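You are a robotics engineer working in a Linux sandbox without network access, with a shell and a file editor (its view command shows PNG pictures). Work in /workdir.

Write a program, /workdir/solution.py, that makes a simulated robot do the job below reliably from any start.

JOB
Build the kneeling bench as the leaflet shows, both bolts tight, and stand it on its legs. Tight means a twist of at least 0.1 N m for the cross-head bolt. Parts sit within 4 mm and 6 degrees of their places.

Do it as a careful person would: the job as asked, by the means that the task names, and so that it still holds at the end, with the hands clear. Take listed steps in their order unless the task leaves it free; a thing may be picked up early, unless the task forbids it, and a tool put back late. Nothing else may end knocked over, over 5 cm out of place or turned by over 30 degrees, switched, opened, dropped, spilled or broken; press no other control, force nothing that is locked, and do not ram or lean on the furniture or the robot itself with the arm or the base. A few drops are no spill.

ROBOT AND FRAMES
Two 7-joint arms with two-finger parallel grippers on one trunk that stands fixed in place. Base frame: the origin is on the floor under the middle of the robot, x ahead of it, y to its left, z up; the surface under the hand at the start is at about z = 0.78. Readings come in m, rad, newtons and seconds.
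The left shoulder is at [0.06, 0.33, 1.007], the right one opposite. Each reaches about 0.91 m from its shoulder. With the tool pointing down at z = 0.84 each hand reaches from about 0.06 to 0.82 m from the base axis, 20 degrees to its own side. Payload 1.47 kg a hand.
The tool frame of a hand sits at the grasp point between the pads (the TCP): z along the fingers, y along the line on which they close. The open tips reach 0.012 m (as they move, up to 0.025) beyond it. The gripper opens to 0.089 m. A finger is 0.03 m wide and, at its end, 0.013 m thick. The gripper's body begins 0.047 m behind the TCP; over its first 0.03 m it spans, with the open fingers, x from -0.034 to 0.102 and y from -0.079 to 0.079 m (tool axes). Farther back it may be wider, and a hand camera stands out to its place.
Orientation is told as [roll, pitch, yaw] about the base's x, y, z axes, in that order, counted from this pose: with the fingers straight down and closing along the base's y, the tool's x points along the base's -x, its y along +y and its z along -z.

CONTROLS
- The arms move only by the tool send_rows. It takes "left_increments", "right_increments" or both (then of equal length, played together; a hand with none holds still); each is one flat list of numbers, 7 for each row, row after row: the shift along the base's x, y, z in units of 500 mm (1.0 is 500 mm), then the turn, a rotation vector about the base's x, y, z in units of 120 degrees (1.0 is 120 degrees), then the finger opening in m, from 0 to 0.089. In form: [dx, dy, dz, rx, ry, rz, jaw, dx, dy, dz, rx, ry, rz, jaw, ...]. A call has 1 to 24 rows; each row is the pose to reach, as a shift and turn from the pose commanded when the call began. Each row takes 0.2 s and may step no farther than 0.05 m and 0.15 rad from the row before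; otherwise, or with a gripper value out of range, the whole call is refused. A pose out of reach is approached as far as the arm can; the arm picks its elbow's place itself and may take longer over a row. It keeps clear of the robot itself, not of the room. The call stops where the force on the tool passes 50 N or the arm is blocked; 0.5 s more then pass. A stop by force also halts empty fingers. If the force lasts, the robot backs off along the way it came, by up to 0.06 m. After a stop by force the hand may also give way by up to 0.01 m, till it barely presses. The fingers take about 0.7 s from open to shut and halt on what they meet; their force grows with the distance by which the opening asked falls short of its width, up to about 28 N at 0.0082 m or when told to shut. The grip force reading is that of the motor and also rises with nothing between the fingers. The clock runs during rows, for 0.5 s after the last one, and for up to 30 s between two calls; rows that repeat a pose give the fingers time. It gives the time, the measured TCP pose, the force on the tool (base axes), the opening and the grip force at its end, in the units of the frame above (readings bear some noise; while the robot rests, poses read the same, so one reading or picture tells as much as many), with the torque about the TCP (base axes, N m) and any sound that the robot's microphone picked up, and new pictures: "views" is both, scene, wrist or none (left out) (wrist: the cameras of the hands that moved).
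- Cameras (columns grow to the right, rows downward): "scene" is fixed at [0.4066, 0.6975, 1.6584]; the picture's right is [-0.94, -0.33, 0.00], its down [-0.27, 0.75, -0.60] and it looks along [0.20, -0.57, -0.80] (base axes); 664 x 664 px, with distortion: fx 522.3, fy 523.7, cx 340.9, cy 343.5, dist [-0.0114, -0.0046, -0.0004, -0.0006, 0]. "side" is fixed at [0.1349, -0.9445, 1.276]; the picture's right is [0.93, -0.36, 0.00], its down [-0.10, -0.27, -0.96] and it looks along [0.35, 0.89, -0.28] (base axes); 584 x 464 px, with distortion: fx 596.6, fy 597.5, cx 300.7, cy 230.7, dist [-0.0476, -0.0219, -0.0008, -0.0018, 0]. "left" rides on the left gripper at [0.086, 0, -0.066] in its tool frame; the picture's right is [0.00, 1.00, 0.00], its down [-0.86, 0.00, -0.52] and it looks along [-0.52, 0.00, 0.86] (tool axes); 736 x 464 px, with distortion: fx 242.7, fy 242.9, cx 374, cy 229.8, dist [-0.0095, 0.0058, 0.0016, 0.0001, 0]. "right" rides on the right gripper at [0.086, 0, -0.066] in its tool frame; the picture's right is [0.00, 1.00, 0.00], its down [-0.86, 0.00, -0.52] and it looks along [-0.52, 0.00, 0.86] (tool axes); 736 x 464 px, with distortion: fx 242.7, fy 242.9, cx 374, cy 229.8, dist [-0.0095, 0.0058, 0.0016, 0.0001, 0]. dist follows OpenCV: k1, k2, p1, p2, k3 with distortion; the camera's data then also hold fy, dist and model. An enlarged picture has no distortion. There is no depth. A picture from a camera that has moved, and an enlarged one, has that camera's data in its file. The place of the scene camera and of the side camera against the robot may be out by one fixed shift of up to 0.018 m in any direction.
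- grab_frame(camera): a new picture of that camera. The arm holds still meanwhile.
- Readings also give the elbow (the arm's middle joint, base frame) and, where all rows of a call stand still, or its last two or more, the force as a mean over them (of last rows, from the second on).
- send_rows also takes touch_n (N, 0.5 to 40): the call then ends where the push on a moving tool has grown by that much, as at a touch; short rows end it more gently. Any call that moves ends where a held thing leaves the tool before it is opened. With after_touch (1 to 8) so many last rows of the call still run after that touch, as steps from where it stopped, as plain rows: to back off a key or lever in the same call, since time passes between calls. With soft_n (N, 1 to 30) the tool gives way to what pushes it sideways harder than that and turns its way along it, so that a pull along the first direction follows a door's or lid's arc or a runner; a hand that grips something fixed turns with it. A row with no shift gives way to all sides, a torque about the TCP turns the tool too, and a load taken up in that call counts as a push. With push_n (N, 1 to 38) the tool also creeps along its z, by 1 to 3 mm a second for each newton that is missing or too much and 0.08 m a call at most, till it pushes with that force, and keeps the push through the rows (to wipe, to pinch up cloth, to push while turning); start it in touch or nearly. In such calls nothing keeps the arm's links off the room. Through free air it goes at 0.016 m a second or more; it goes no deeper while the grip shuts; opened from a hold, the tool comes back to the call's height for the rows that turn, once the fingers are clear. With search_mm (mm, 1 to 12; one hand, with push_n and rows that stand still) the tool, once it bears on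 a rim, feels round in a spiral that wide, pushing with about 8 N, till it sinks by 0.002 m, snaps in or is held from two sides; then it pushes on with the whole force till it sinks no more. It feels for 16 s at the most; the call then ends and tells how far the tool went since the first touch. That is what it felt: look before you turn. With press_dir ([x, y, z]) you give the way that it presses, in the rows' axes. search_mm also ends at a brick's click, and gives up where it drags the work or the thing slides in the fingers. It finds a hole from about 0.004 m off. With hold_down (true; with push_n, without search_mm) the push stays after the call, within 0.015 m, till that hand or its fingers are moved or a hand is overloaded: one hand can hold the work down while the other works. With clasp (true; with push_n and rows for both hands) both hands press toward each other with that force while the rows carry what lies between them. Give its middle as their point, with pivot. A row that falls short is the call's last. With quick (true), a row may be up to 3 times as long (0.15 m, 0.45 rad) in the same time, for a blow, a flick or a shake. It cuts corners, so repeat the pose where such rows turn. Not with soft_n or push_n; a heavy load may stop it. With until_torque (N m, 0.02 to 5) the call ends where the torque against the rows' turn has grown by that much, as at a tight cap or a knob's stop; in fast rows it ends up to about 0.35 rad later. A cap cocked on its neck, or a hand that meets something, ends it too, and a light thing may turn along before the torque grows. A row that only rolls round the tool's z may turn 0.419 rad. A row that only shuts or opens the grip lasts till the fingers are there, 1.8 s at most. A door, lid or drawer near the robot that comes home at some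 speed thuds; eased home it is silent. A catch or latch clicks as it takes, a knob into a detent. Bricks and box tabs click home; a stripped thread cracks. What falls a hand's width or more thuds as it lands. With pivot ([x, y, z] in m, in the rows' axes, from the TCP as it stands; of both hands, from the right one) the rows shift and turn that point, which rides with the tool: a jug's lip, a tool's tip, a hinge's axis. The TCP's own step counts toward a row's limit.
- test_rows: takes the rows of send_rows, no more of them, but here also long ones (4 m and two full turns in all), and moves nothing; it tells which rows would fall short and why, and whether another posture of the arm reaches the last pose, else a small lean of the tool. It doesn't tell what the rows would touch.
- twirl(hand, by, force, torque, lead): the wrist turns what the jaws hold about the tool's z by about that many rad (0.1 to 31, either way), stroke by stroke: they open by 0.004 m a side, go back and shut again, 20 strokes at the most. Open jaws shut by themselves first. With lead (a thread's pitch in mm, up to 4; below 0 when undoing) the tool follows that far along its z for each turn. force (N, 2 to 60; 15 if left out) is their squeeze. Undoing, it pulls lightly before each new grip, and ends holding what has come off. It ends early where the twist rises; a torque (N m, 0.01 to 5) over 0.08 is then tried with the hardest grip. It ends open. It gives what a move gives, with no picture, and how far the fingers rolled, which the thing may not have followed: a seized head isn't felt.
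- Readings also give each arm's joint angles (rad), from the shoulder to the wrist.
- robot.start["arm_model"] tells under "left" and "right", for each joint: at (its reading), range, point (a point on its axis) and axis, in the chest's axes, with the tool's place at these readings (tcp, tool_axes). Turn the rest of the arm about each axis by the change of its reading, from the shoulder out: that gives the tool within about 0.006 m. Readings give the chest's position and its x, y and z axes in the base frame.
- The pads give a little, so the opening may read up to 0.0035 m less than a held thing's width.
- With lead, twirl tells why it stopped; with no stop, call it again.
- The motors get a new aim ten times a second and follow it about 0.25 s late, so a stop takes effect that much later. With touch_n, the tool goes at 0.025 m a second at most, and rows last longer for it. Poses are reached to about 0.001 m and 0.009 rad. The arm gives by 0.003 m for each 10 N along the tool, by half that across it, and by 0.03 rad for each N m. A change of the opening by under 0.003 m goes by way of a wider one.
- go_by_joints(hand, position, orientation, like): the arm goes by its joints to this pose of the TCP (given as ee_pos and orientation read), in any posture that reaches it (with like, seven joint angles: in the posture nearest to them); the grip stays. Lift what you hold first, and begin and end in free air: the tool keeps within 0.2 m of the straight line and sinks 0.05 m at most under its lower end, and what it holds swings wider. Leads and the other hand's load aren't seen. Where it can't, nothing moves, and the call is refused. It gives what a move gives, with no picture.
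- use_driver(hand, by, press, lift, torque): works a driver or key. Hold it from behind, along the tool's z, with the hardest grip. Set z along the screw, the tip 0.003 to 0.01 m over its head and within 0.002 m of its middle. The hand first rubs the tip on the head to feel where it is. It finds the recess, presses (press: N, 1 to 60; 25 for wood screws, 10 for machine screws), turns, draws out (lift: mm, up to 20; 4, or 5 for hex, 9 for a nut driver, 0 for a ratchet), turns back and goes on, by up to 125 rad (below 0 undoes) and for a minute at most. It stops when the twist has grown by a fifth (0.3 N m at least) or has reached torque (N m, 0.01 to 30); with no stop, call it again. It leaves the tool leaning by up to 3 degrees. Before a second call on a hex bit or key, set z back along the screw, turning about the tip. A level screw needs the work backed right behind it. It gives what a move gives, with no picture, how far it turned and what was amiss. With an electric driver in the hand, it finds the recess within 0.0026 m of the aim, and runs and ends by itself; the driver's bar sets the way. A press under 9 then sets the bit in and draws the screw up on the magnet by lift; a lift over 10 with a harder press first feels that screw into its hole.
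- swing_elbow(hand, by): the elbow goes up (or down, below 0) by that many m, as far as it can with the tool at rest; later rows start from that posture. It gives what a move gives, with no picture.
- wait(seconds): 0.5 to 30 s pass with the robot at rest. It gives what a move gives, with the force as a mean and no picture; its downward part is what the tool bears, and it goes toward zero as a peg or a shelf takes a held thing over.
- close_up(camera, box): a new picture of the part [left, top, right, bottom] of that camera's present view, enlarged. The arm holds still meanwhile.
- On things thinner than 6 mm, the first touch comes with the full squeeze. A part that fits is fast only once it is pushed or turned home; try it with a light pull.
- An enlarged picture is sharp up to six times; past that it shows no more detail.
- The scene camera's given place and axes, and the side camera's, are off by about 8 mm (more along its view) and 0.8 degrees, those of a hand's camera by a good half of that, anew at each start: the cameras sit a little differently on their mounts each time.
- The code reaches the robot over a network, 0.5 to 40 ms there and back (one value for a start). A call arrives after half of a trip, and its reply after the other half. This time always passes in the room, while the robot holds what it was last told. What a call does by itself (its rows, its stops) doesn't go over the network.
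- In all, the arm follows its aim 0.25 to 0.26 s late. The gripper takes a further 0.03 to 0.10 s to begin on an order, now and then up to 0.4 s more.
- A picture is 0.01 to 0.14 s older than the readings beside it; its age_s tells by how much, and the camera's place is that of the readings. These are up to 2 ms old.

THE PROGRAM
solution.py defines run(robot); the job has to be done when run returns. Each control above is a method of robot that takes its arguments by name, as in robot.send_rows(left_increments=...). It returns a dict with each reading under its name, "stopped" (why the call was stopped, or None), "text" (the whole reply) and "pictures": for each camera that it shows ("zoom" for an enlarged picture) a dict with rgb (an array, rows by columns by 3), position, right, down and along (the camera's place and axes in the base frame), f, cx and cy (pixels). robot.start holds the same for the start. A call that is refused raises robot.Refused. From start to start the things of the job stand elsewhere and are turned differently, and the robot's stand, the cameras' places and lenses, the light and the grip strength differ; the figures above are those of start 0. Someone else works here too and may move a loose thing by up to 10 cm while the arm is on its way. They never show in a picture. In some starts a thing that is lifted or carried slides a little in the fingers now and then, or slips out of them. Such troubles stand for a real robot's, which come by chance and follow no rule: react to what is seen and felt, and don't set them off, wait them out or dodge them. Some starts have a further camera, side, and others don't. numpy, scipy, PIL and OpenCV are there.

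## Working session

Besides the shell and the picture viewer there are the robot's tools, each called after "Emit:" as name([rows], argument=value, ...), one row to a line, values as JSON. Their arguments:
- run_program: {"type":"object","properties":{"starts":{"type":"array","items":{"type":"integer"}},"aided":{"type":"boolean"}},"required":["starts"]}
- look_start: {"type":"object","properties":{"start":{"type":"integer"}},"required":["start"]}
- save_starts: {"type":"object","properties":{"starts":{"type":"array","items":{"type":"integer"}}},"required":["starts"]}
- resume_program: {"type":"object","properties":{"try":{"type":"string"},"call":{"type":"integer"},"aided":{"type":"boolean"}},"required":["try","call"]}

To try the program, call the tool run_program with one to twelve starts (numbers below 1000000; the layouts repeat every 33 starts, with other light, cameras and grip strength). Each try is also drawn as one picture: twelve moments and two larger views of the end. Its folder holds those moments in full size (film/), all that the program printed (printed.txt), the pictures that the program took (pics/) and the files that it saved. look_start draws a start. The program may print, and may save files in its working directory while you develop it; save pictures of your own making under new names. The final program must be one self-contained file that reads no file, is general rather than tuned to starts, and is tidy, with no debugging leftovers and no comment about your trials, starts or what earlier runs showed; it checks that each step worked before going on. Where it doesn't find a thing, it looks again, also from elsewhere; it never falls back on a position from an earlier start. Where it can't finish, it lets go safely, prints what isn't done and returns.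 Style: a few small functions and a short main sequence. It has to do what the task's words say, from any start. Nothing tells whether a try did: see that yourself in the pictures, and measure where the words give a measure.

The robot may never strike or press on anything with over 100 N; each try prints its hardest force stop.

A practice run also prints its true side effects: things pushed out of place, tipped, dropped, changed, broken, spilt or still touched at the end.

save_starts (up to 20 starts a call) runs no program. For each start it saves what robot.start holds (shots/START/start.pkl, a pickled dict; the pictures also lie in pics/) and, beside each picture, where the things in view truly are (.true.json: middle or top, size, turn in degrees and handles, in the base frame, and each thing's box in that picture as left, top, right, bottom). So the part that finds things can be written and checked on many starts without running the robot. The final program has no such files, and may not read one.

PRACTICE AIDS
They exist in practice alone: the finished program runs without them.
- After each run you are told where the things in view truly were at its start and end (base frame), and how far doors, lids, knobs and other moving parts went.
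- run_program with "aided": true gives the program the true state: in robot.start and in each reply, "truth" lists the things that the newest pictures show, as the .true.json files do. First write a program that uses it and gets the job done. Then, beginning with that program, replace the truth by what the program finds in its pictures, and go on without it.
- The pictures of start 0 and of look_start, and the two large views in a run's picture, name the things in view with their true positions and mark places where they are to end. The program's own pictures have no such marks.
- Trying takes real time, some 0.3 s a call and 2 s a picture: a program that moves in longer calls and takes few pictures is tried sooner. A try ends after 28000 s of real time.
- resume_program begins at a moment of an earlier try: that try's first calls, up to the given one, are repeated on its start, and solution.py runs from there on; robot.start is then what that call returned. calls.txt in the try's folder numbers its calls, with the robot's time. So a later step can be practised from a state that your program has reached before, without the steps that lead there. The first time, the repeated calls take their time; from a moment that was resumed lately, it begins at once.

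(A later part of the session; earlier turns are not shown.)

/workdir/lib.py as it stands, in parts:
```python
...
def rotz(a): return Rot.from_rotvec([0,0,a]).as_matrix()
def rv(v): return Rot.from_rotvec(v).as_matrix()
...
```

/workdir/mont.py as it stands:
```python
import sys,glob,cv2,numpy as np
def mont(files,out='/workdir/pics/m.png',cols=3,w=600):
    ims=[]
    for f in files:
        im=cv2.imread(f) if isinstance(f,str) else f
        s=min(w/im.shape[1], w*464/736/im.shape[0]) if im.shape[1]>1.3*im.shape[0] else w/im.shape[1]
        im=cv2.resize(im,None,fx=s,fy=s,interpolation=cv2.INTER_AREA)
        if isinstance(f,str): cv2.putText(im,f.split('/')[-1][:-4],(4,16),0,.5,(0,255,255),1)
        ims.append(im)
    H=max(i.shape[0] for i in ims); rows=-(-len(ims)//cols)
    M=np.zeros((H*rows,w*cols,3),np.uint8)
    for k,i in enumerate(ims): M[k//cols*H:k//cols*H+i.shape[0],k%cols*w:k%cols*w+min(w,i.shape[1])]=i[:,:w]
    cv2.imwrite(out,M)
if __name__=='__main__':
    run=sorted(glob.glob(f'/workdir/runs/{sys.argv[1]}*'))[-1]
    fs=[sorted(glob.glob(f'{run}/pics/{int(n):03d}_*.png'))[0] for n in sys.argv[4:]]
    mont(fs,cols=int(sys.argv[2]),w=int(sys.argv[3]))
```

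View /workdir/pics/m.png

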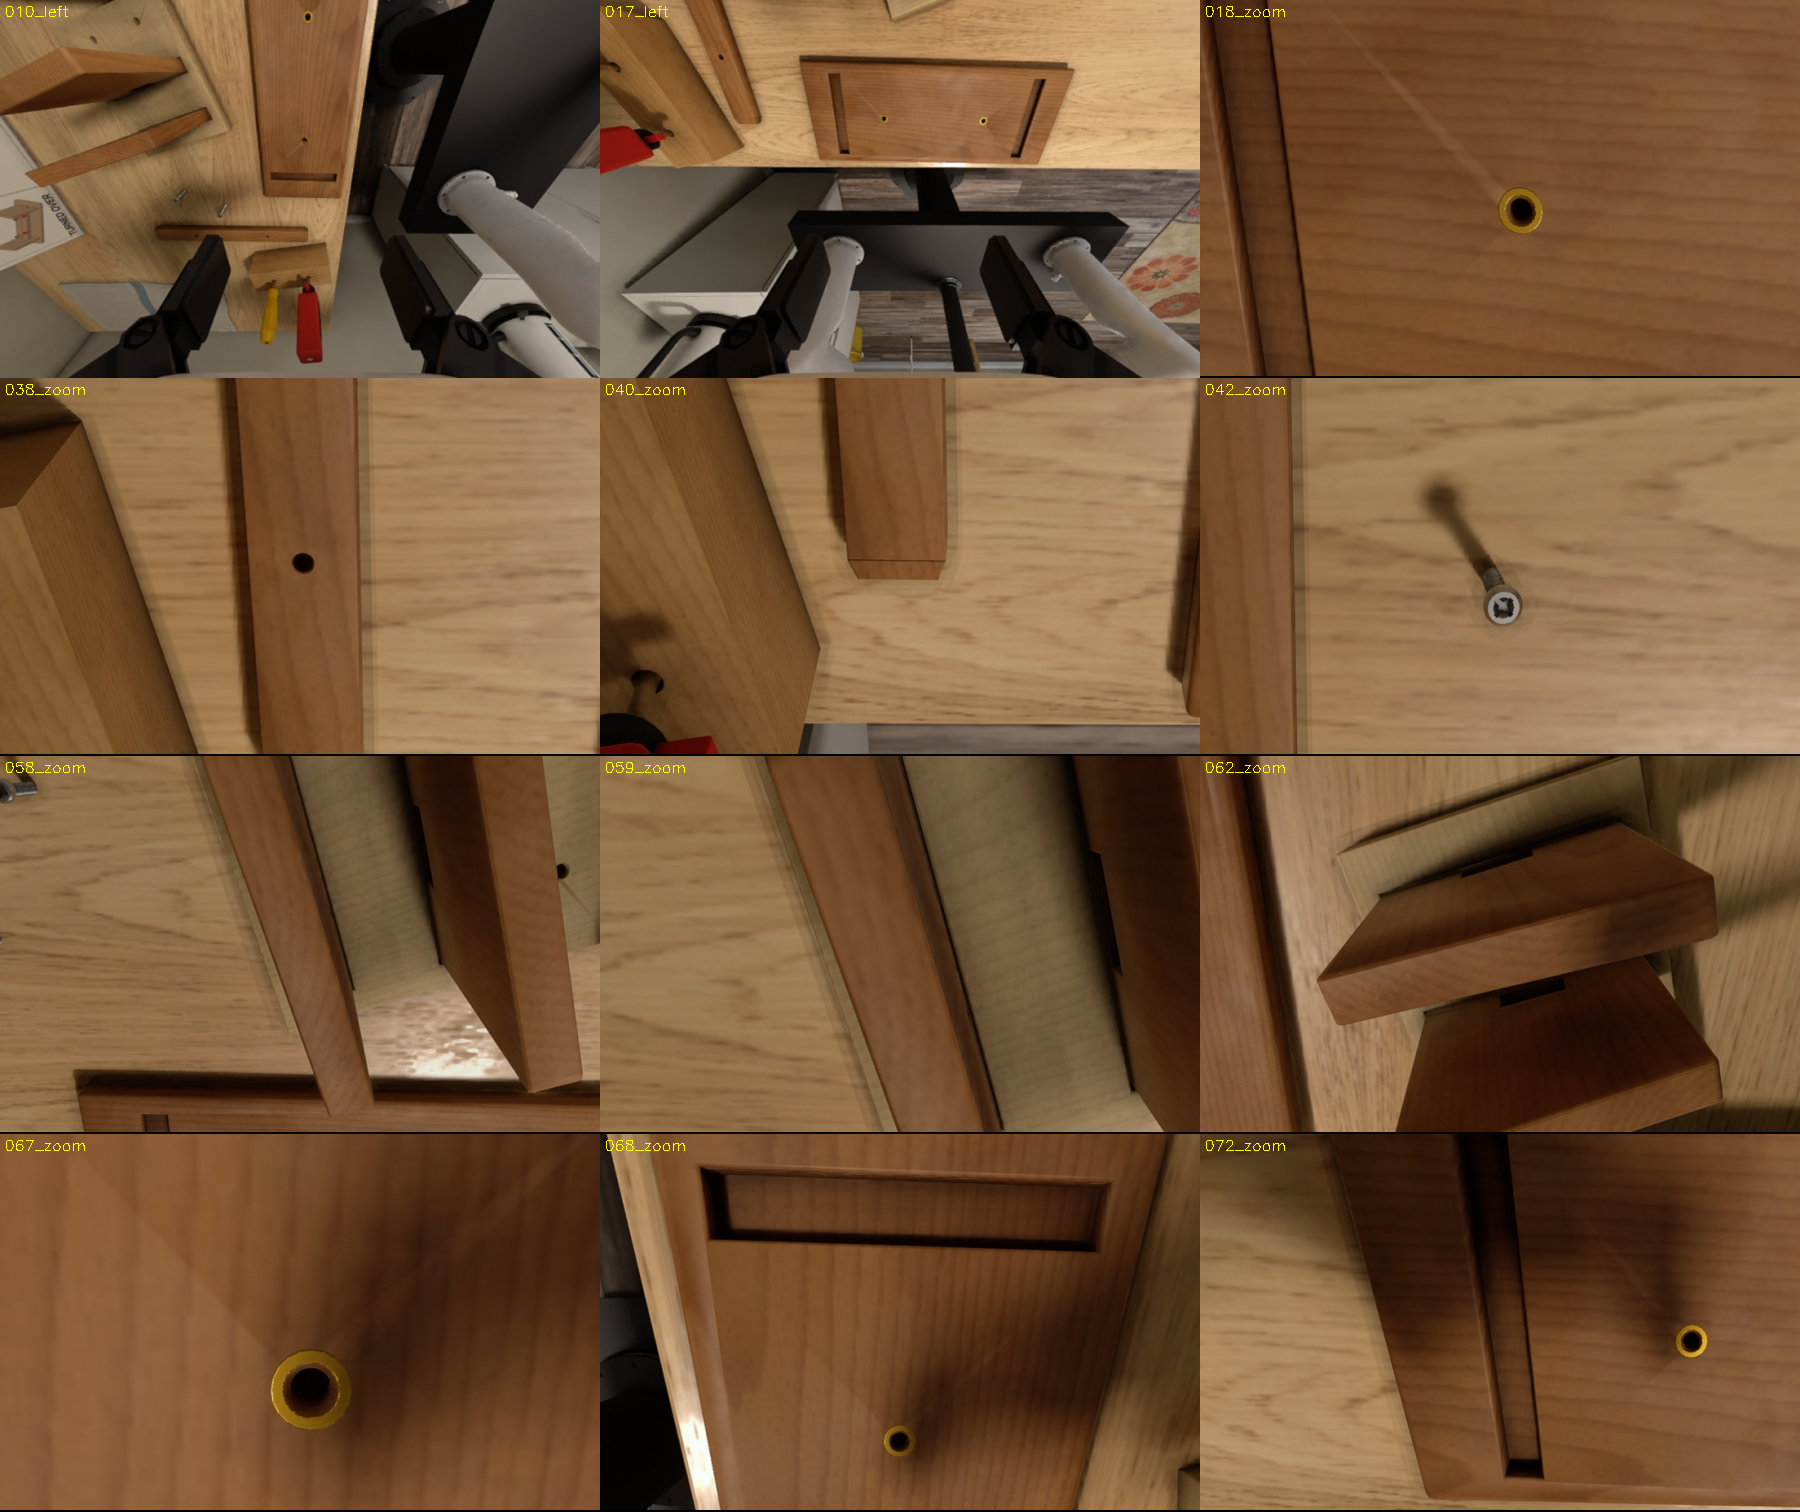

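```bash
cd /workdir; cat > cal0.py <<'EOF'
from lib import *
import cv2
from scipy.optimize import least_squares
from scipy import ndimage as ndi
S=pickle.load(open('runs/004_start0/shots.pkl','rb'))
def camR(p): return np.array([p['right'],p['down'],p['along']]).T
def proj(p,X,x=np.zeros(6)):
    R=camR(p); U,_,V=np.linalg.svd(R); R=U@V
    c=p['position']+R@x[:3]; R=R@rv(x[3:]); v=(np.atleast_2d(X)-c)@R; n=v[:,:2]/v[:,2:]
    if 'dist' in p:
        k1,k2,p1,p2,k3=p['dist']; r2=(n**2).sum(1,keepdims=True); a,b=n[:,:1],n[:,1:]
        n=n*(1+k1*r2+k2*r2**2+k3*r2**3)+np.hstack([2*p1*a*b+p2*(r2+2*a*a),p1*(r2+2*b*b)+2*p2*a*b])
    return n*[p['f'],p.get('fy',p['f'])]+[p['cx'],p['cy']]
def ortho(p,c,z,half,res,x=np.zeros(6),yaw=0):
    hx,hy=np.broadcast_to(half,2)
    gx=np.arange(-round(hx/res),round(hx/res)+1)*res; gy=np.arange(-round(hy/res),round(hy/res)+1)*res
    A,Bb=np.meshgrid(gx,gy,indexing='ij')
    X=np.stack([A.ravel(),Bb.ravel(),0*A.ravel()],1)@rotz(yaw).T+[c[0],c[1],z]
    u=proj(p,X,x).reshape(*A.shape,2).astype(np.float32)
    return cv2.remap(p['rgb'],u[...,0],u[...,1],cv2.INTER_CUBIC)
def ring(p,X,x=np.zeros(6)):
    res=.0001; o=ortho(p,X,X[2],.018,res,x).astype(float)
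    y=(o[...,1]-o[...,2])/(o[...,0]+20)   # yellowness
    y=ndi.gaussian_filter(y,1.5); bg=np.median(y); m=y>bg+(np.percentile(y,98)-bg)*.5
    l,n=ndi.label(m); k=np.argmax(np.bincount(l.ravel())[1:])+1; m=ndi.binary_fill_holes(l==k)
    c=np.array(ndi.center_of_mass(m))-180
    return proj(p,np.array(X)+[*(c*res),0],x)[0], 2*np.sqrt(m.sum()/np.pi)*res
if __name__=='__main__':
    H=[np.array([.450,.19,.8]),np.array([.447,.01,.8])]
    for h,(p0,R),p in S[:1]+S[4:5]+S[10:11]: print(R.T@(p['position']-p0), (R.T@camR(p)).round(4).tolist())
    obs=[]
    for i,(h,ps,p) in enumerate(S):
        if 'dist' in p: continue
        for k in (0,1):
            u=proj(p,H[k])[0]
            if abs(u[0]-368)<150 and abs(u[1]-230)<150 and p['f']>1300:
                uv,d=ring(p,H[k]); print(i,k,uv.round(1),(uv-u).round(1),round(d,5))
                if .009<d<.0125: obs.append((p,k,uv))
    def res(v): return np.concatenate([proj(p,v[6+3*k:9+3*k],v[:6])[0]-uv for p,k,uv in obs])
    r=least_squares(res,np.r_[np.zeros(6),H[0],H[1]],x_scale=.001)
    print(r.x.round(5),r.fun.round(2),np.linalg.norm(r.x[6:9]-r.x[9:12]))
    print(np.sqrt(np.diag(np.linalg.inv(r.jac.T@r.jac)))*.5)
    np.save('x0.npy',r.x)
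EOF
python3 cal0.py
```

```text
[ 0.08626645  0.0011728  -0.06577266] [[0.0005, -0.8555, -0.5177], [1.0, 0.0004, 0.0003], [-0.0001, -0.5177, 0.8555]]
[ 0.08636645  0.001173   -0.06577286] [[0.0002, -0.8556, -0.5175], [1.0, 0.0002, 0.0001], [-0.0, -0.5175, 0.8556]]
[ 0.08693112 -0.00063824 -0.06592627] [[0.0015, -0.8557, -0.5175], [1.0, 0.0015, 0.0004], [0.0003, -0.5175, 0.8557]]
1 0 [347.6 265.9] [-19.2  30.4] 0.01282
2 1 [397.4 263.7] [29.1 27.8] 0.01287
6 0 [364.3 235.6] [-6.1  6.1] 0.01282
11 0 [392.4 258. ] [18.  17.6] 0.01285
12 1 [341.7 262.7] [-29.4  22.6] 0.01315
16 0 [376.6 293.5] [ 5.7 48.1] 0.01283
17 1 [372.7 237.7] [1.6 2.3] 0.01304
48 0 [381.  314.5] [ 9.1 70. ] 0.01292
51 0 [415.5 271.9] [34.8 29.7] 0.01287Traceback (most recent call last):
  File "/workdir/cal0.py", line 40, in <module>
    r=least_squares(res,np.r_[np.zeros(6),H[0],H[1]],x_scale=.001)
    return func(*args, **kwargs)
    vector_fun = VectorFunction(
        fun_wrapped,
    ...<6 lines>...
        workers=workers
    )
    self._update_fun()
    ~~~~~~~~~~~~~~~~^^
    self.f = self.fun_wrapped(xp_copy(self.x))
             ~~~~~~~~~~~~~~~~^^^^^^^^^^^^^^^^^
    return np.atleast_1d(self.fun(x))
                         ~~~~~~~~^^^
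    return self.f(x, *self.args, **self.kwargs)
           ~~~~~~^^^^^^^^^^^^^^^^^^^^^^^^^^^^^^
  File "/workdir/cal0.py", line 39, in res
    def res(v): return np.concatenate([proj(p,v[6+3*k:9+3*k],v[:6])[0]-uv for p,k,uv in obs])
                       ~~~~~~~~~~~~~~^^^^^^^^^^^^^^^^^^^^^^^^^^^^^^^^^^^^^^^^^^^^^^^^^^^^^^^^
ValueError: need at least one array to concatenate
```

```bash
cd /workdir; sed -i 's/.009<d<.0125/.009<d<.0145/' cal0.py; cat >> cal0.py <<'EOF'
    for i in (0,5,10,15,20,26,32,38,41,44,47,50):
        h,(p0,R),p=S[i]; print(i,(R.T@(p['position']-p0)).round(4), Rot.from_matrix(R.T@camR(p)).as_euler('xyz').round(4))
EOF
python3 cal0.py | tail -22; head -c 1500 runs/004_start0/printed.txt; cat runs/004_start0/pics/003_left.json;  cat runs/004_start0/pics/004_zoom.json
```

```text
16 0 [376.6 293.5] [ 5.7 48.1] 0.01283
17 1 [372.7 237.7] [1.6 2.3] 0.01304
48 0 [381.  314.5] [ 9.1 70. ] 0.01292
51 0 [415.5 271.9] [34.8 29.7] 0.01287
[-6.3000e-04  5.8300e-03 -1.5420e-02  6.3100e-03  5.4500e-03 -9.2000e-03
  4.5103e-01  1.8576e-01  8.1737e-01  4.4900e-01  1.6720e-02  8.1854e-01] [-0.45  0.31  0.12  0.15  0.06 -0.16 -0.15  0.36  0.38  0.16 -0.   -0.38
 -0.11 -0.35  0.03 -0.05  0.05 -0.01] 0.16906062374332476
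[1.57921653e-04 1.59904537e-02 2.59451345e-02 8.73197716e-04
 1.22253592e-03 2.63792306e-03 1.12553672e-04 4.42736093e-05
 3.04558318e-02 3.68621200e-04 2.58864032e-04 3.03918993e-02]
0 [ 0.0863  0.0012 -0.0658] [-5.4420e-01  1.0000e-04  1.5703e+00]
5 [ 0.0855  0.     -0.0661] [-5.4370e-01 -7.0000e-04  1.5697e+00]
10 [ 0.0869 -0.0006 -0.0659] [-5.4390e-01 -4.0000e-04  1.5693e+00]
15 [ 0.0879  0.0002 -0.066 ] [-5.4410e-01 -7.0000e-04  1.5697e+00]
20 [ 0.0875  0.0001 -0.0659] [-5.4320e-01  5.0000e-04  1.5685e+00]
26 [ 0.0867 -0.0012 -0.0657] [-5.4290e-01  1.4000e-03  1.5705e+00]
32 [ 0.0851 -0.0001 -0.0657] [-5.4280e-01  5.0000e-04  1.5699e+00]
38 [ 0.0854 -0.0007 -0.0654] [-5.4290e-01  9.0000e-04  1.5708e+00]
41 [ 0.0869 -0.001  -0.0658] [-5.4390e-01 -4.0000e-04  1.5712e+00]
44 [ 0.088   0.0004 -0.0655] [-5.4490e-01 -6.0000e-04  1.5692e+00]
47 [ 0.0873 -0.0001 -0.066 ] [-5.4380e-01  1.2000e-03  1.5689e+00]
50 [ 0.0869 -0.0013 -0.0661] [-5.4330e-01  8.0000e-04  1.5694e+00]
 right t 2.9 [0.3505, -0.4995, 1.0992] [0.004, 0.0, 0.002] F [-0.1, 0.8, -0.2] M [-0.02, 0.01, 0.03] jaw 0.089 0.2 q [0.981, -1.025, -0.812, 2.04, -0.7, 1.862, -2.902] stop None dt 2.9
view 0 [0.4668 0.15   1.08  ] left t 4.9 [0.4663, 0.1507, 1.0793] [0.0, -0.002, 0.002] F [-0.3, -0.2, 0.5] M [0.04, 0.01, -0.01] jaw 0.0888 0.0 q [1.822, -0.403, -1.161, 1.834, -0.372, 1.48, -2.414] stop None dt 1.8
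view 90 [0.45   0.1668 1.08  ] left t 8.1 [0.4511, 0.1664, 1.0799] [0.002, 0.0, 1.574] F [-0.4, 0.2, -1.2] M [0.0, -0.02, 0.01] jaw 0.0888 0.1 q [1.426, -0.314, -0.874, 1.908, -0.241, 1.445, -0.96] stop None dt 3.1
view 180 [0.4332 0.15   1.08  ] left t 11.9 [0.4319, 0.1492, 1.0816] [0.0, 0.002, 3.14] F [0.1, -0.3, 0.6] M [0.02, -0.03, 0.0] jaw 0.0888 0.0 q [1.145, -0.274, -0.593, 1.943, -0.154, 1.429, 0.59] stop None dt 3.8
view 270 [0.45   0.1332 1.08  ] left t 15.1 [0.4507, 0.1328, 1.0791] [0.0, 0.0, -1.569] F [0.0, -0.7, 0.2] M [0.01, -0.01, 0.0] jaw 0.0888 0.1 q [0.96, -0.157, -0.45, 1.871, -0.068, 1.414, 2.1] stop None dt 3.4
view 270 [0.63   0.3632 1.08  ] left t 17.4 [0.6263, 0.3643, 1.0812] [-0.002, -0.002, -1.573] F [-0.7, 0.1, -0.1] M [0.01, -0.02, -0.01] jaw 0.0888 0.1 q [0.497, 0.426, -0.777, 1.272, 0.295, 1.559, 1.333] stop None dt 2.3
view 180 [0.6132 0.38   1.08  ] left t 20.6 [0.6166, 0.3797, 1.0798] [-0.004, 0.0, 3.138] F [-0.8, -1.0, -0.1] M [0.03, -0.02, 0.01] jaw 0.0888 0.1 q [0.321, 0.332, -0.527, 1.339, 0.161, 1.513, -0.194] stop None dt 2.8
view 90 [0.63   0.{"position": [0.3799, 0.1517, 1.1449], "right": [-0.0025, 1.0, 0.0001], "down": [0.8545, 0.0021, 0.5194], "along": [0.5194, 0.0013, -0.8545], "f": 242.7, "cx": 374.0, "cy": 229.8, "fy": 242.9, "dist": [-0.0095, 0.0058, 0.0016, 0.0001, 0], "model": "radial", "age_s": 0.022}{"position": [0.3798, 0.1517, 1.1449], "right": [-0.0024, 1.0, 0.0], "down": [0.8545, 0.002, 0.5194], "along": [0.5194, 0.0012, -0.8545], "f": 1422.0, "cx": 203.1, "cy": 746.7, "age_s": 0.029}
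```

```bash
cd /workdir; cat > cal1.py <<'EOF'
from cal0 import *
import mont
H=[np.array([.450,.185,.8]),np.array([.449,.015,.8])]
obs=[]
for i,(h,ps,p) in enumerate(S):
    if 'dist' in p: continue
    for k in (0,1):
        u=proj(p,H[k])[0]
        if abs(u[0]-368)<250 and abs(u[1]-230)<170:
            uv,d=ring(p,H[k])
            if .0125<d<.0135: obs.append((p,k,uv))
def res(v): return np.r_[np.concatenate([proj(p,[*v[6+2*k:8+2*k],.8],v[:6])[0]-uv for p,k,uv in obs])]
r=least_squares(res,np.r_[np.zeros(6),H[0][:2],H[1][:2]],x_scale=.001)
print(r.x.round(5),r.fun.round(2),np.linalg.norm(r.x[6:8]-r.x[8:10]))
print(np.sqrt(np.diag(np.linalg.inv(r.jac.T@r.jac)))*.3)
x=r.x[:6]; np.save('x0.npy',r.x)
c=(r.x[6:8]+r.x[8:10])/2; d=r.x[6:8]-r.x[8:10]; yaw=np.arctan2(d[1],d[0]); print(c,np.degrees(yaw))
ims=[]
for i in (49,52,13,18,8,3):
    o=ortho(S[i][2],c+d/np.linalg.norm(d)*.165,.8,(.02,.085),.0001,x,yaw)[...,::-1].copy()
    o=np.clip(o*1.6,0,255).astype(np.uint8)
    for k in range(-80,81,5): cv2.line(o,(850+k*10,0),(850+k*10,12 if k%10 else 25),(255,255,0))
    for k in range(-20,21,5): cv2.line(o,(0,200+k*10),(25,200+k*10),(255,255,0)); cv2.line(o,(840,200+k*10),(860,200+k*10),(255,255,0))
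    ims.append(o)
cv2.imwrite('pics/m.png',np.vstack(ims[:4]))
import glob
for s in range(20):
    st=pickle.load(open(f'shots/{s}/start.pkl','rb')); out=[]
    for h in('left','right'):
        p=st['pictures'][h]; R=Rot.from_euler('xyz',st[h+'_orientation']).as_matrix()@R0
        out+=[(R.T@(p['position']-st[h+'_ee_pos'])).round(4), Rot.from_matrix(R.T@camR(p)).as_euler('xyz').round(3)[0],p['f'],p['cx'],p['cy']]
    print(s,*out)
EOF
python3 cal1.py
```

```text
[-0.00061 -0.00326 -0.00063  0.00614  0.00478 -0.00748  0.4511   0.18578
  0.44876  0.01612] [-0.37  0.38 -0.68 -0.81 -0.23  0.2  -0.03  0.13  0.13  0.03  0.02  0.9
 -0.17  0.75  1.08 -0.61 -0.17 -0.23  0.07 -0.2  -0.04 -0.59  0.32 -0.02
  0.19 -0.06 -0.39  0.15 -0.02 -0.06  0.05  0.13] 0.1696803928503388
[8.16764697e-05 9.68503559e-05 2.67388821e-04 2.24498052e-04
 4.60064495e-04 8.93093416e-04 2.71989731e-05 2.43564295e-05
 1.34361639e-04 1.08712964e-04]
[0.44992665 0.10094857] 89.21068861205791
0 [ 0.0864  0.001  -0.0658] -0.544 242.7 374.0 229.8 [ 0.0862 -0.0001 -0.0665] -0.544 242.7 374.0 229.8
1 [ 0.0856 -0.0013 -0.0655] -0.544 242.7 374.0 229.8 [ 0.0866 -0.0002 -0.0663] -0.544 242.7 374.0 229.8
2 [ 0.0869 -0.0012 -0.066 ] -0.545 242.7 374.0 229.8 [ 0.087  -0.0001 -0.0665] -0.546 242.7 374.0 229.8
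3 [ 0.085   0.0004 -0.0659] -0.544 242.7 374.0 229.8 [ 0.0861 -0.0002 -0.0663] -0.543 242.7 374.0 229.8
4 [ 0.0869 -0.0015 -0.0658] -0.544 242.7 374.0 229.8 [ 0.087   0.0003 -0.0667] -0.545 242.7 374.0 229.8
5 [ 0.087   0.0007 -0.066 ] -0.544 242.7 374.0 229.8 [ 0.0862  0.0001 -0.0663] -0.544 242.7 374.0 229.8
6 [ 0.0852  0.0002 -0.0657] -0.543 242.7 374.0 229.8 [ 0.0862 -0.0003 -0.0663] -0.544 242.7 374.0 229.8
7 [ 0.0861  0.0013 -0.0658] -0.543 242.7 374.0 229.8 [ 0.0859  0.0005 -0.0663] -0.544 242.7 374.0 229.8
8 [ 0.0873 -0.0008 -0.0655] -0.544 242.7 374.0 229.8 [ 0.0869 -0.0001 -0.0662] -0.543 242.7 374.0 229.8
9 [ 0.0877 -0.001  -0.0658] -0.545 242.7 374.0 229.8 [ 0.0865  0.0002 -0.0668] -0.545 242.7 374.0 229.8
10 [ 0.0854 -0.0005 -0.0661] -0.544 242.7 374.0 229.8 [ 0.0863 -0.0002 -0.0663] -0.544 242.7 374.0 229.8
11 [ 0.0876  0.0005 -0.066 ] -0.542 242.7 374.0 229.8 [ 0.0862  0.0003 -0.0661] -0.543 242.7 374.0 229.8
12 [ 0.0861  0.0011 -0.0658] -0.543 242.7 374.0 229.8 [ 0.0862  0.0002 -0.0662] -0.543 242.7 374.0 229.8
13 [ 0.0857  0.0007 -0.0659] -0.542 242.7 374.0 229.8 [ 0.0862 -0.0003 -0.0666] -0.542 242.7 374.0 229.8
14 [ 0.0876 -0.0002 -0.0657] -0.542 242.7 374.0 229.8 [ 0.0873  0.0004 -0.0663] -0.541 242.7 374.0 229.8
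15 [ 0.0862  0.0015 -0.0658] -0.544 242.7 374.0 229.8 [ 0.0862 -0.0004 -0.0667] -0.543 242.7 374.0 229.8
16 [ 0.0873 -0.0013 -0.0658] -0.544 242.7 374.0 229.8 [ 0.0868  0.0004 -0.0667] -0.544 242.7 374.0 229.8
17 [ 0.0858  0.0006 -0.0659] -0.543 242.7 374.0 229.8 [ 0.0861 -0.0001 -0.0664] -0.543 242.7 374.0 229.8
18 [ 0.0868  0.0008 -0.0659] -0.543 242.7 374.0 229.8 [ 0.086   0.0001 -0.0665] -0.543 242.7 374.0 229.8
19 [ 0.0856  0.0011 -0.066 ] -0.543 242.7 374.0 229.8 [ 0.0861 -0.0006 -0.0664] -0.543 242.7 374.0 229.8
```

View /workdir/pics/m.png

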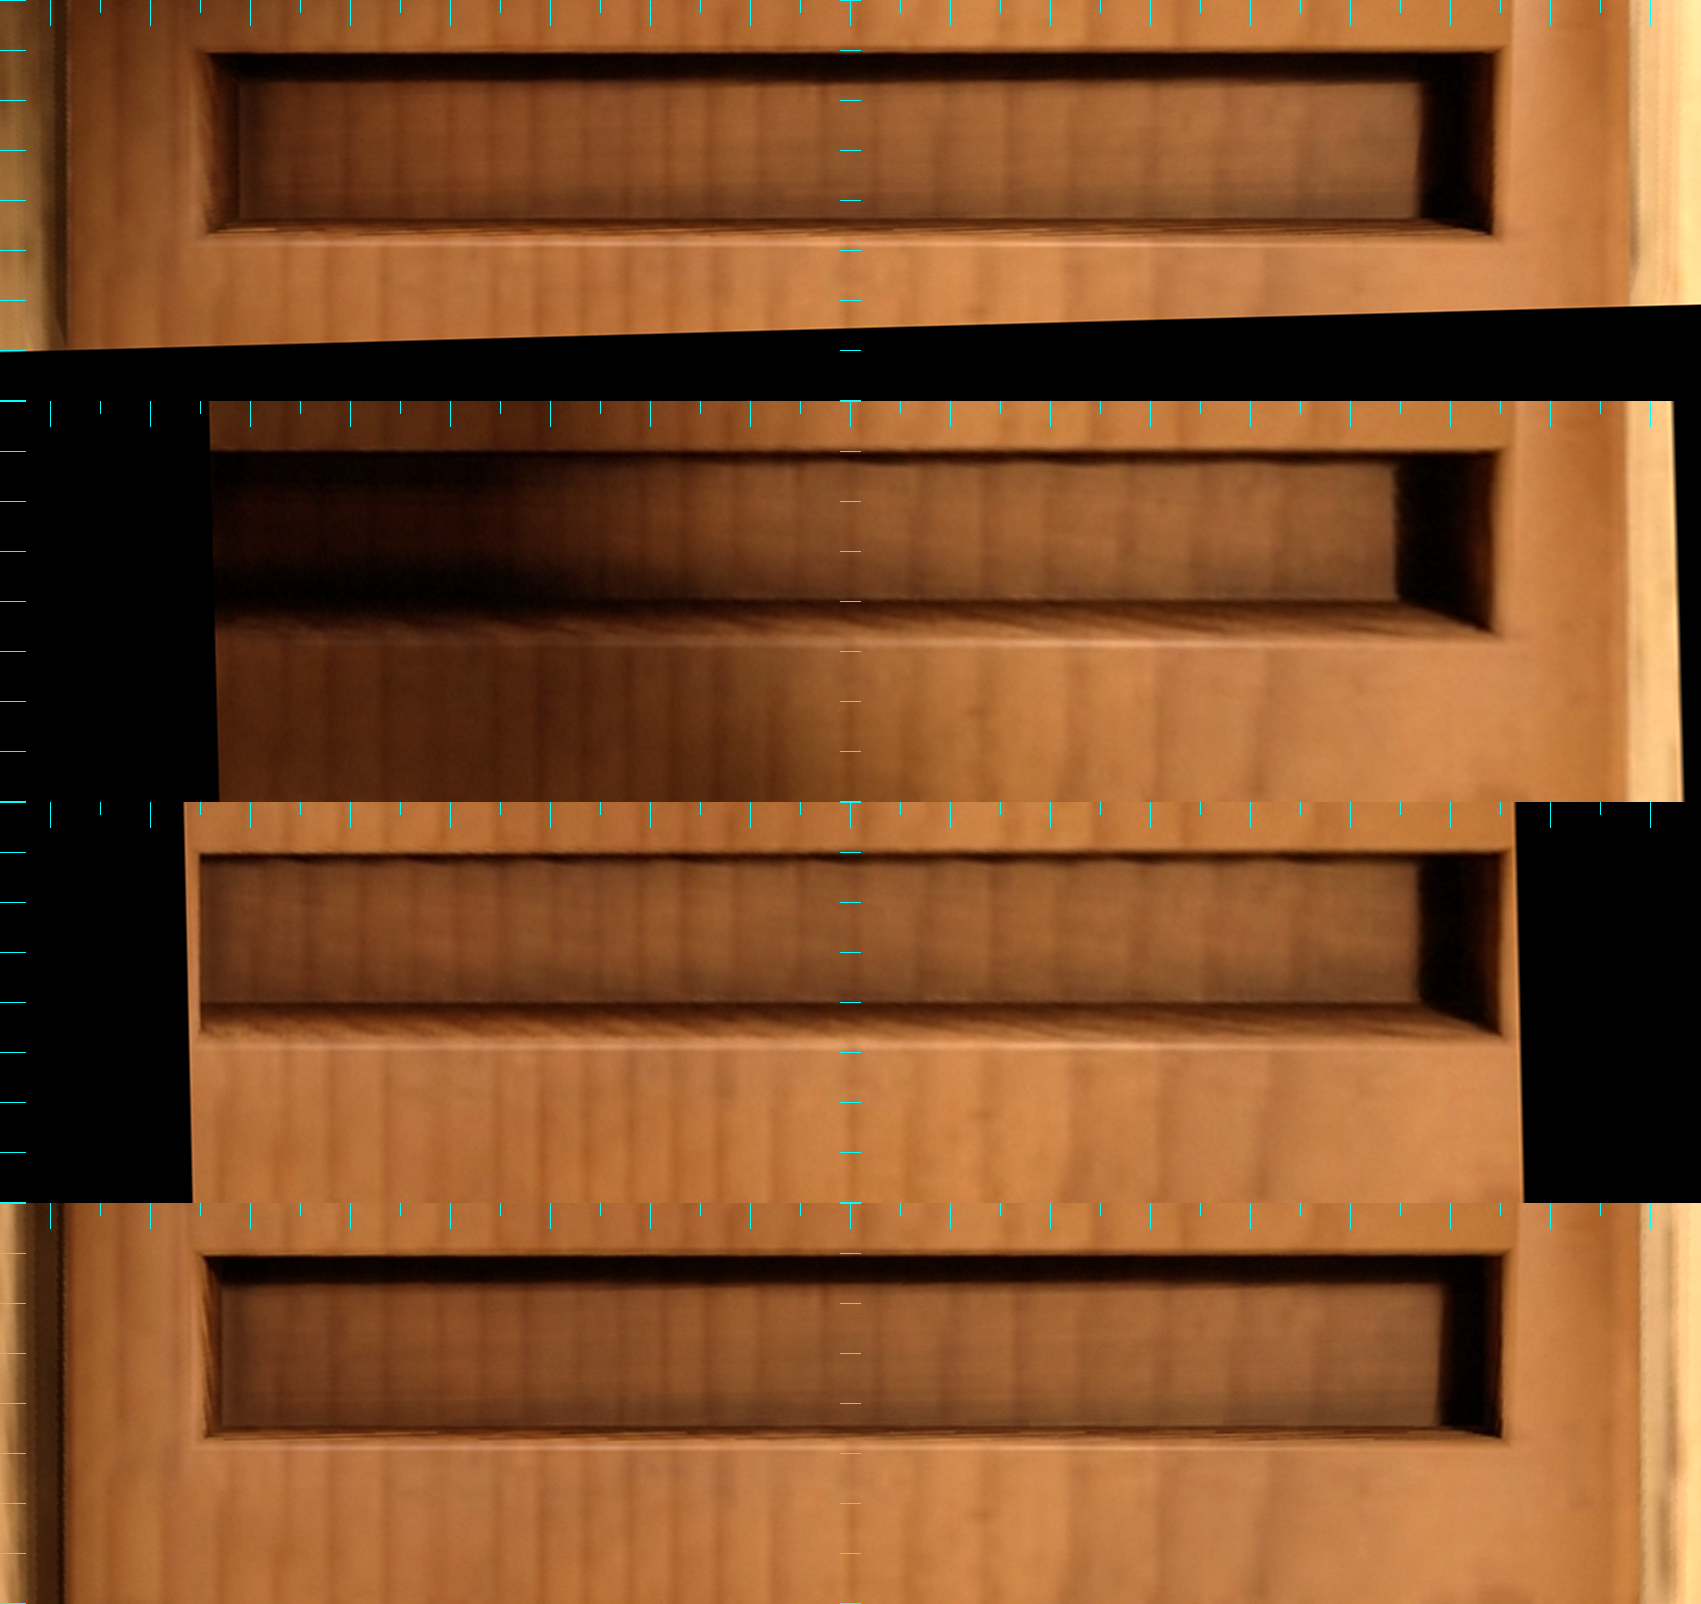

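```bash
cd /workdir; cat > lib.py <<'EOF'
import numpy as np, time, pickle
from scipy.spatial.transform import Rotation as Rot
R0=np.diag([-1.,1,-1]); deg=np.radians
def rotz(a): return Rot.from_rotvec([0,0,a]).as_matrix()
def rv(v): return Rot.from_rotvec(v).as_matrix()
def lg(R): return Rot.from_matrix(R).as_rotvec()
def down(yaw,lean=0): return rotz(yaw)@R0@rv([0,lean,0])
class B:
    def __init__(s,robot):
        s.r=robot; s.last=robot.start; s.jaw={h:s.last[h+'_opening'] for h in('left','right')}; s.shots=[]; s.dt=0
        s.cmd={h:s.pose(h) for h in s.jaw}
    def call(s,name,**k):
        t=time.time(); r=getattr(s.r,name)(**k)
        if 'left_ee_pos' in r: s.last=r
        s.dt=time.time()-t
        return r
    def pose(s,h):
        return np.array(s.last[h+'_ee_pos']), Rot.from_euler('xyz',s.last[h+'_orientation']).as_matrix()@R0
    def show(s,h,tag=''):
        L=s.last; p,R=s.pose(h)
        ex=[l for l in L['text'].split('\n') if not l.startswith(('left_','right_','chest','time_s','left joints','right joints'))]
        print(tag,h[0],'t',L['time_s'],L[h+'_ee_pos'],L[h+'_orientation'],'err',((p-s.cmd[h][0])*1e3).round(1),(lg(R@s.cmd[h][1].T)*1e3).round(0),'F',L.get(h+'_mean force',L[h+'_force']),'M',L[h+'_moment'],'jaw',L[h+'_opening'],L[h+'_grip_force'],'q',np.round(L[h+'_joint angles'],1),L['stopped'] or '',*ex,flush=True)
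    def rel(s,h,d=(0,0,0),w=(0,0,0),jaw=None,step=.04,astep=.14,hold=0,**k):
        if jaw is not None: s.jaw[h]=jaw
        d=np.array(d,float); w=np.array(w,float)
        n=max(1,int(np.ceil(max(np.linalg.norm(d)/step,np.linalg.norm(w)/astep))))
        done=0
        while done<n:
            m=min(24-hold,n-done)
            rows=[[*(d*i/n/.5),*(w*i/n/np.radians(120)),min(.089,s.jaw[h])] for i in range(1,m+1)]
            rows+=[rows[-1]]*hold
            r=s.call('send_rows',**{h+'_increments':[float(x) for q in rows for x in q]},**k)
            done+=m
            s.cmd[h]=(s.cmd[h][0]+d*m/n, rv(w*m/n)@s.cmd[h][1])
            if r['stopped'] or 'push_n' in k or 'soft_n' in k: s.cmd[h]=s.pose(h); break
        return r
    def go(s,h,p,R=None,turn=None,**k):
        p0,Q=s.cmd[h]
        if turn is not None:
            s.rel(h,(np.array(p)-p0),[0,0,turn],**k); p0,Q=s.cmd[h]
        w=np.zeros(3) if R is None else lg(R@Q.T)
        return s.rel(h,np.array(p)-p0,w,**k)
    def fine(s,h,p,R,n=2):
        for i in range(n):
            q,Q=s.pose(h); s.rel(h,np.array(p)-q,lg(R@Q.T),hold=1)
    def wait(s,t=.5): return s.call('wait',seconds=t)
    def shot(s,h,box=None):
        r=s.r.grab_frame(camera=h) if box is None else s.r.close_up(camera=h,box=box)
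        pic=list(r['pictures'].values())[0]
        s.shots.append((h,s.pose(h) if h in s.jaw else None,pic)); return pic
    def zoom(s,h,X,half=62):
        if h in s.jaw:
            p,R=s.pose(h); c=p+R@[.086,0,-.066]
            v=R.T@(np.array(X)-c); u=np.array([v[1],v@[-.856,0,-.517]])/(v@[-.517,0,.856])*243+[374,230]; W,H=736,464
        else:
            c=s.r.start['pictures'][h] if h in s.r.start.get('pictures',{}) else s.shot(h)
            v=np.array(X)-c['position']; u=np.array([v@c['right'],v@c['down']])/(v@c['along'])*c['f']+[c['cx'],c['cy']]; H,W=c['rgb'].shape[:2]
        hv=half*H/W
        u=np.clip(u,[half,hv],[W-half,H-hv])
        return s.shot(h,[int(u[0]-half),int(u[1]-hv),int(u[0]+half),int(u[1]+hv)])
    def save(s): pickle.dump(s.shots,open('shots.pkl','wb'))
EOF
cat > solution.py <<'EOF'
import sys; sys.path.insert(0,'/workdir')
from lib import *
def run(robot):
    b=B(robot); h='left'
    b.go('right',[.35,-.5,1.1]); b.show('right'); b.wait(); b.show('right')
    b.go(h,[.6,.3,1.08],down(deg(90))); b.show(h,'fast'); b.wait(); b.show(h); b.wait(1); b.show(h)
    b.go(h,[.45,.1,.9],down(deg(170))); b.show(h,'fast'); b.wait(); b.show(h)
    for d in (.0003,.0003,.0003,-.0003,-.0003,-.0003): b.rel(h,[d,0,0]); b.show(h,'small')
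    for jaw in (0,.018,.036,.089):
        b.go(h,[.45,.1,.84],jaw=jaw,hold=4)
        b.rel(h,[0,0,-.04],step=.004,touch_n=2); b.show(h,f'touch {jaw}'); b.wait(); b.show(h)
        b.rel(h,[0,0,.01]); b.show(h)
    b.go(h,[.45,.1,1.05])
    y=deg(197)
    b.go(h,[.668,.158,1.02],down(y),jaw=.04); b.show(h,'above leg'); b.shot(h); b.shot('side')
    b.go(h,[.668,.158,.93]); b.show(h,'at leg'); b.shot(h); b.zoom('side',[.668,.158,.93],80)
    b.rel(h,jaw=0); b.show(h,'shut'); b.wait(); b.show(h)
    b.rel(h,[0,0,.05],step=.01); b.show(h,'lift'); b.wait(1); b.show(h); b.shot(h);  b.zoom('side',[.668,.158,.93],100); b.zoom('scene',[.668,.158,.93],70)
    b.save()
EOF
```

```text
(no output)
```

Emit:
run_program(starts=[0], aided=true)

```text
start 0: the program ran to its end; ended at 49 s after 43 calls; force stops 0; side effects: kb leg0 is still touched; picture: runs/005_start0/film.png
truly, at the start (base frame, m): bench seat middle [0.449, 0.1, 0.79], turned -91.0 degrees; bench leg middle [0.668, 0.158, 0.881], turned -73.0 degrees; bench leg middle [0.689, 0.091, 0.881], turned 107.0 degrees; locking bar middle [0.622, 0.421, 0.789], turned -1.0 degrees; cross-head bolt middle [0.708, 0.304, 0.799], turned -24.0 degrees; cross-head bolt middle [0.628, 0.343, 0.799], turned -42.0 degrees; electric cross screwdriver middle [0.438, 0.501, 0.939], turned 11.0 degrees; way bar (green end pushed in: it drives in; red: o middle [0.439, 0.497, 0.888], slid to 0.005 (shut -0.005, open 0.005); cross screwdriver middle [0.52, 0.518, 0.881], turned 11.0 degrees; electric cross screwdriver shaft middle [0.438, 0.502, 0.835], turned to 0.0 degrees (shut 0.0, open 360.0); tool block middle [0.48, 0.51, 0.815], turned 11.0 degrees; leg holder middle [0.686, 0.101, 0.795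], turned -73.0 degrees
truly, at the end (base frame, m): bench seat middle [0.449, 0.1, 0.79], turned -91.0 degrees; bench leg middle [0.67, 0.158, 0.904], turned -73.0 degrees; bench leg middle [0.689, 0.092, 0.881], turned 107.0 degrees; locking bar middle [0.622, 0.421, 0.789], turned -1.0 degrees; cross-head bolt middle [0.708, 0.304, 0.799], turned -24.0 degrees; cross-head bolt middle [0.628, 0.343, 0.799], turned -42.0 degrees; leg holder middle [0.686, 0.101, 0.795], turned -73.0 degrees; left prop table drawer middle [0.722, 0.338, 0.663], slid to 0.0 (shut 0.0, open 0.705); rolled green yoga mat middle [0.925, -0.088, 0.841]; cross screwdriver middle [0.52, 0.518, 0.881], turned 11.0 degrees; electric cross screwdriver middle [0.438, 0.501, 0.939], turned 11.0 degrees; leaflet middle [1.073, 0.213, 0.913], turned -93.0 degrees; way bar (green end pushed in: it drives in; red: o middle [0.439, 0.497, 0.888], slid to 0.005 (shut -0.005, open 0.005); tool block middle [0.48, 0.51, 0.815], turned 11.0 degrees; electric cross screwdriver shaft middle [0.438, 0.502, 0.835], turned to 0.0 degrees (shut 0.0, open 360.0)
truly, parts that move: way bar (green end pushed in: it drives in; red: o slides from -5 (shut) to 5 (open) mm: 5 at the start, 5 to 5 on the way, 5 at the end; electric cross screwdriver shaft turns from 0 (shut) to 360 (open) degrees: 0 at the start, 0 to 0 on the way, 0 at the end; left prop table drawer slides from 0 (shut) to 705 (open) mm: 0 at the start, 0 to 0 on the way, 0 at the end
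l changed by as much as was asked; the commanded pose now lies on the row's line, as far along as the tool got
 l t 32.4 [0.4503, 0.1001, 0.8246] [0.0, -0.002, 2.965] err [0.1 0.1 0.1] [0. 0. 0.] F [-0.21, 0.18, -0.11] M [0.0, 0.03, -0.02] jaw 0.0362 0.1 q [ 2.6 -0.4 -2.   2.3 -0.5  0.8  0.7] 
 l t 33.1 [0.45, 0.1016, 0.8336] [0.0, 0.0, 2.965] err [-0.2  1.6 -0.9] [-0. -2.  0.] F [0.3, 0.0, 0.4] M [-0.02, 0.01, 0.03] jaw 0.0362 0.1 q [ 2.6 -0.3 -2.   2.3 -0.4  0.8  0.7] 
touch 0.089 l t 37.0 [0.4493, 0.1009, 0.8124] [0.0, 0.0, 2.965] err [0. 0. 0.] [0. 0. 0.] F [0.0, 0.7, 0.7] M [-0.08, -0.02, 0.0] jaw 0.0888 0.1 q [ 2.6 -0.4 -2.1  2.3 -0.5  0.7  0.7] stopped in row 9 (left hand): the force on the tool changed by as much as was asked; the commanded pose now lies on the row's line, as far along as the tool got stopped in row 9 (left hand): the force on the tool changed by as much as was asked; the commanded pose now lies on the row's line, as far along as the tool got
 l t 38.0 [0.4493, 0.1008, 0.8124] [0.0, 0.0, 2.965] err [ 0.  -0.1  0. ] [0. 0. 0.] F [-0.11, 0.16, 0.69] M [0.01, 0.0, -0.01] jaw 0.0888 0.5 q [ 2.6 -0.4 -2.1  2.3 -0.5  0.7  0.7] 
 l t 38.7 [0.4482, 0.101, 0.8215] [-0.002, 0.0, 2.965] err [-1.1  0.1 -0.9] [ 2. -0. -0.] F [-0.1, 0.2, -0.7] M [0.0, 0.01, 0.02] jaw 0.0888 0.1 q [ 2.6 -0.4 -2.   2.3 -0.5  0.8  0.7] 
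above leg l t 42.6 [0.6682, 0.1593, 1.0189] [-0.004, 0.0, -2.845] err [ 0.2  1.3 -1.1] [ 4.  1. -0.] F [-0.4, 0.1, -0.8] M [0.06, -0.01, 0.02] jaw 0.0392 0.0 q [ 2.9 -0.8 -2.2  1.  -0.6  1.6  0.8] 
at leg l t 44.0 [0.6686, 0.1581, 0.9299] [-0.004, 0.0, -2.845] err [ 0.6  0.1 -0.1] [ 4.  1. -0.] F [-0.5, 0.3, -0.8] M [-0.04, 0.03, 0.0] jaw 0.0392 0.0 q [ 2.8 -0.8 -2.2  1.3 -0.6  1.4  0.9] 
shut l t 45.2 [0.6687, 0.1583, 0.93] [-0.004, 0.0, -2.845] err [0.7 0.3 0. ] [ 4.  1. -0.] F [-0.16, 0.07, 0.13] M [0.01, -0.05, 0.0] jaw 0.0178 27.9 q [ 2.8 -0.8 -2.2  1.3 -0.6  1.4  0.9] 
 l t 46.2 [0.6687, 0.1583, 0.93] [-0.004, 0.0, -2.843] err [0.7 0.3 0. ] [4. 1. 2.] F [-0.21, -0.15, 0.12] M [0.03, -0.04, -0.01] jaw 0.0178 27.7 q [ 2.8 -0.8 -2.2  1.3 -0.6  1.4  0.9] 
lift l t 47.7 [0.6692, 0.1578, 0.9791] [-0.004, 0.0, -2.845] err [ 1.2 -0.2 -0.9] [ 4.  1. -0.] F [0.2, 0.1, -1.9] M [0.05, -0.01, 0.02] jaw 0.0178 28.2 q [ 2.9 -0.8 -2.2  1.2 -0.6  1.5  0.9] 
 l t 49.2 [0.6692, 0.1578, 0.9794] [-0.004, 0.0, -2.845] err [ 1.2 -0.2 -0.6] [ 4.  1. -0.] F [0.2, 0.27, -1.63] M [0.01, 0.0, 0.02] jaw 0.0178 27.9 q [ 2.9 -0.8 -2.2  1.2 -0.6  1.5  0.9]
```

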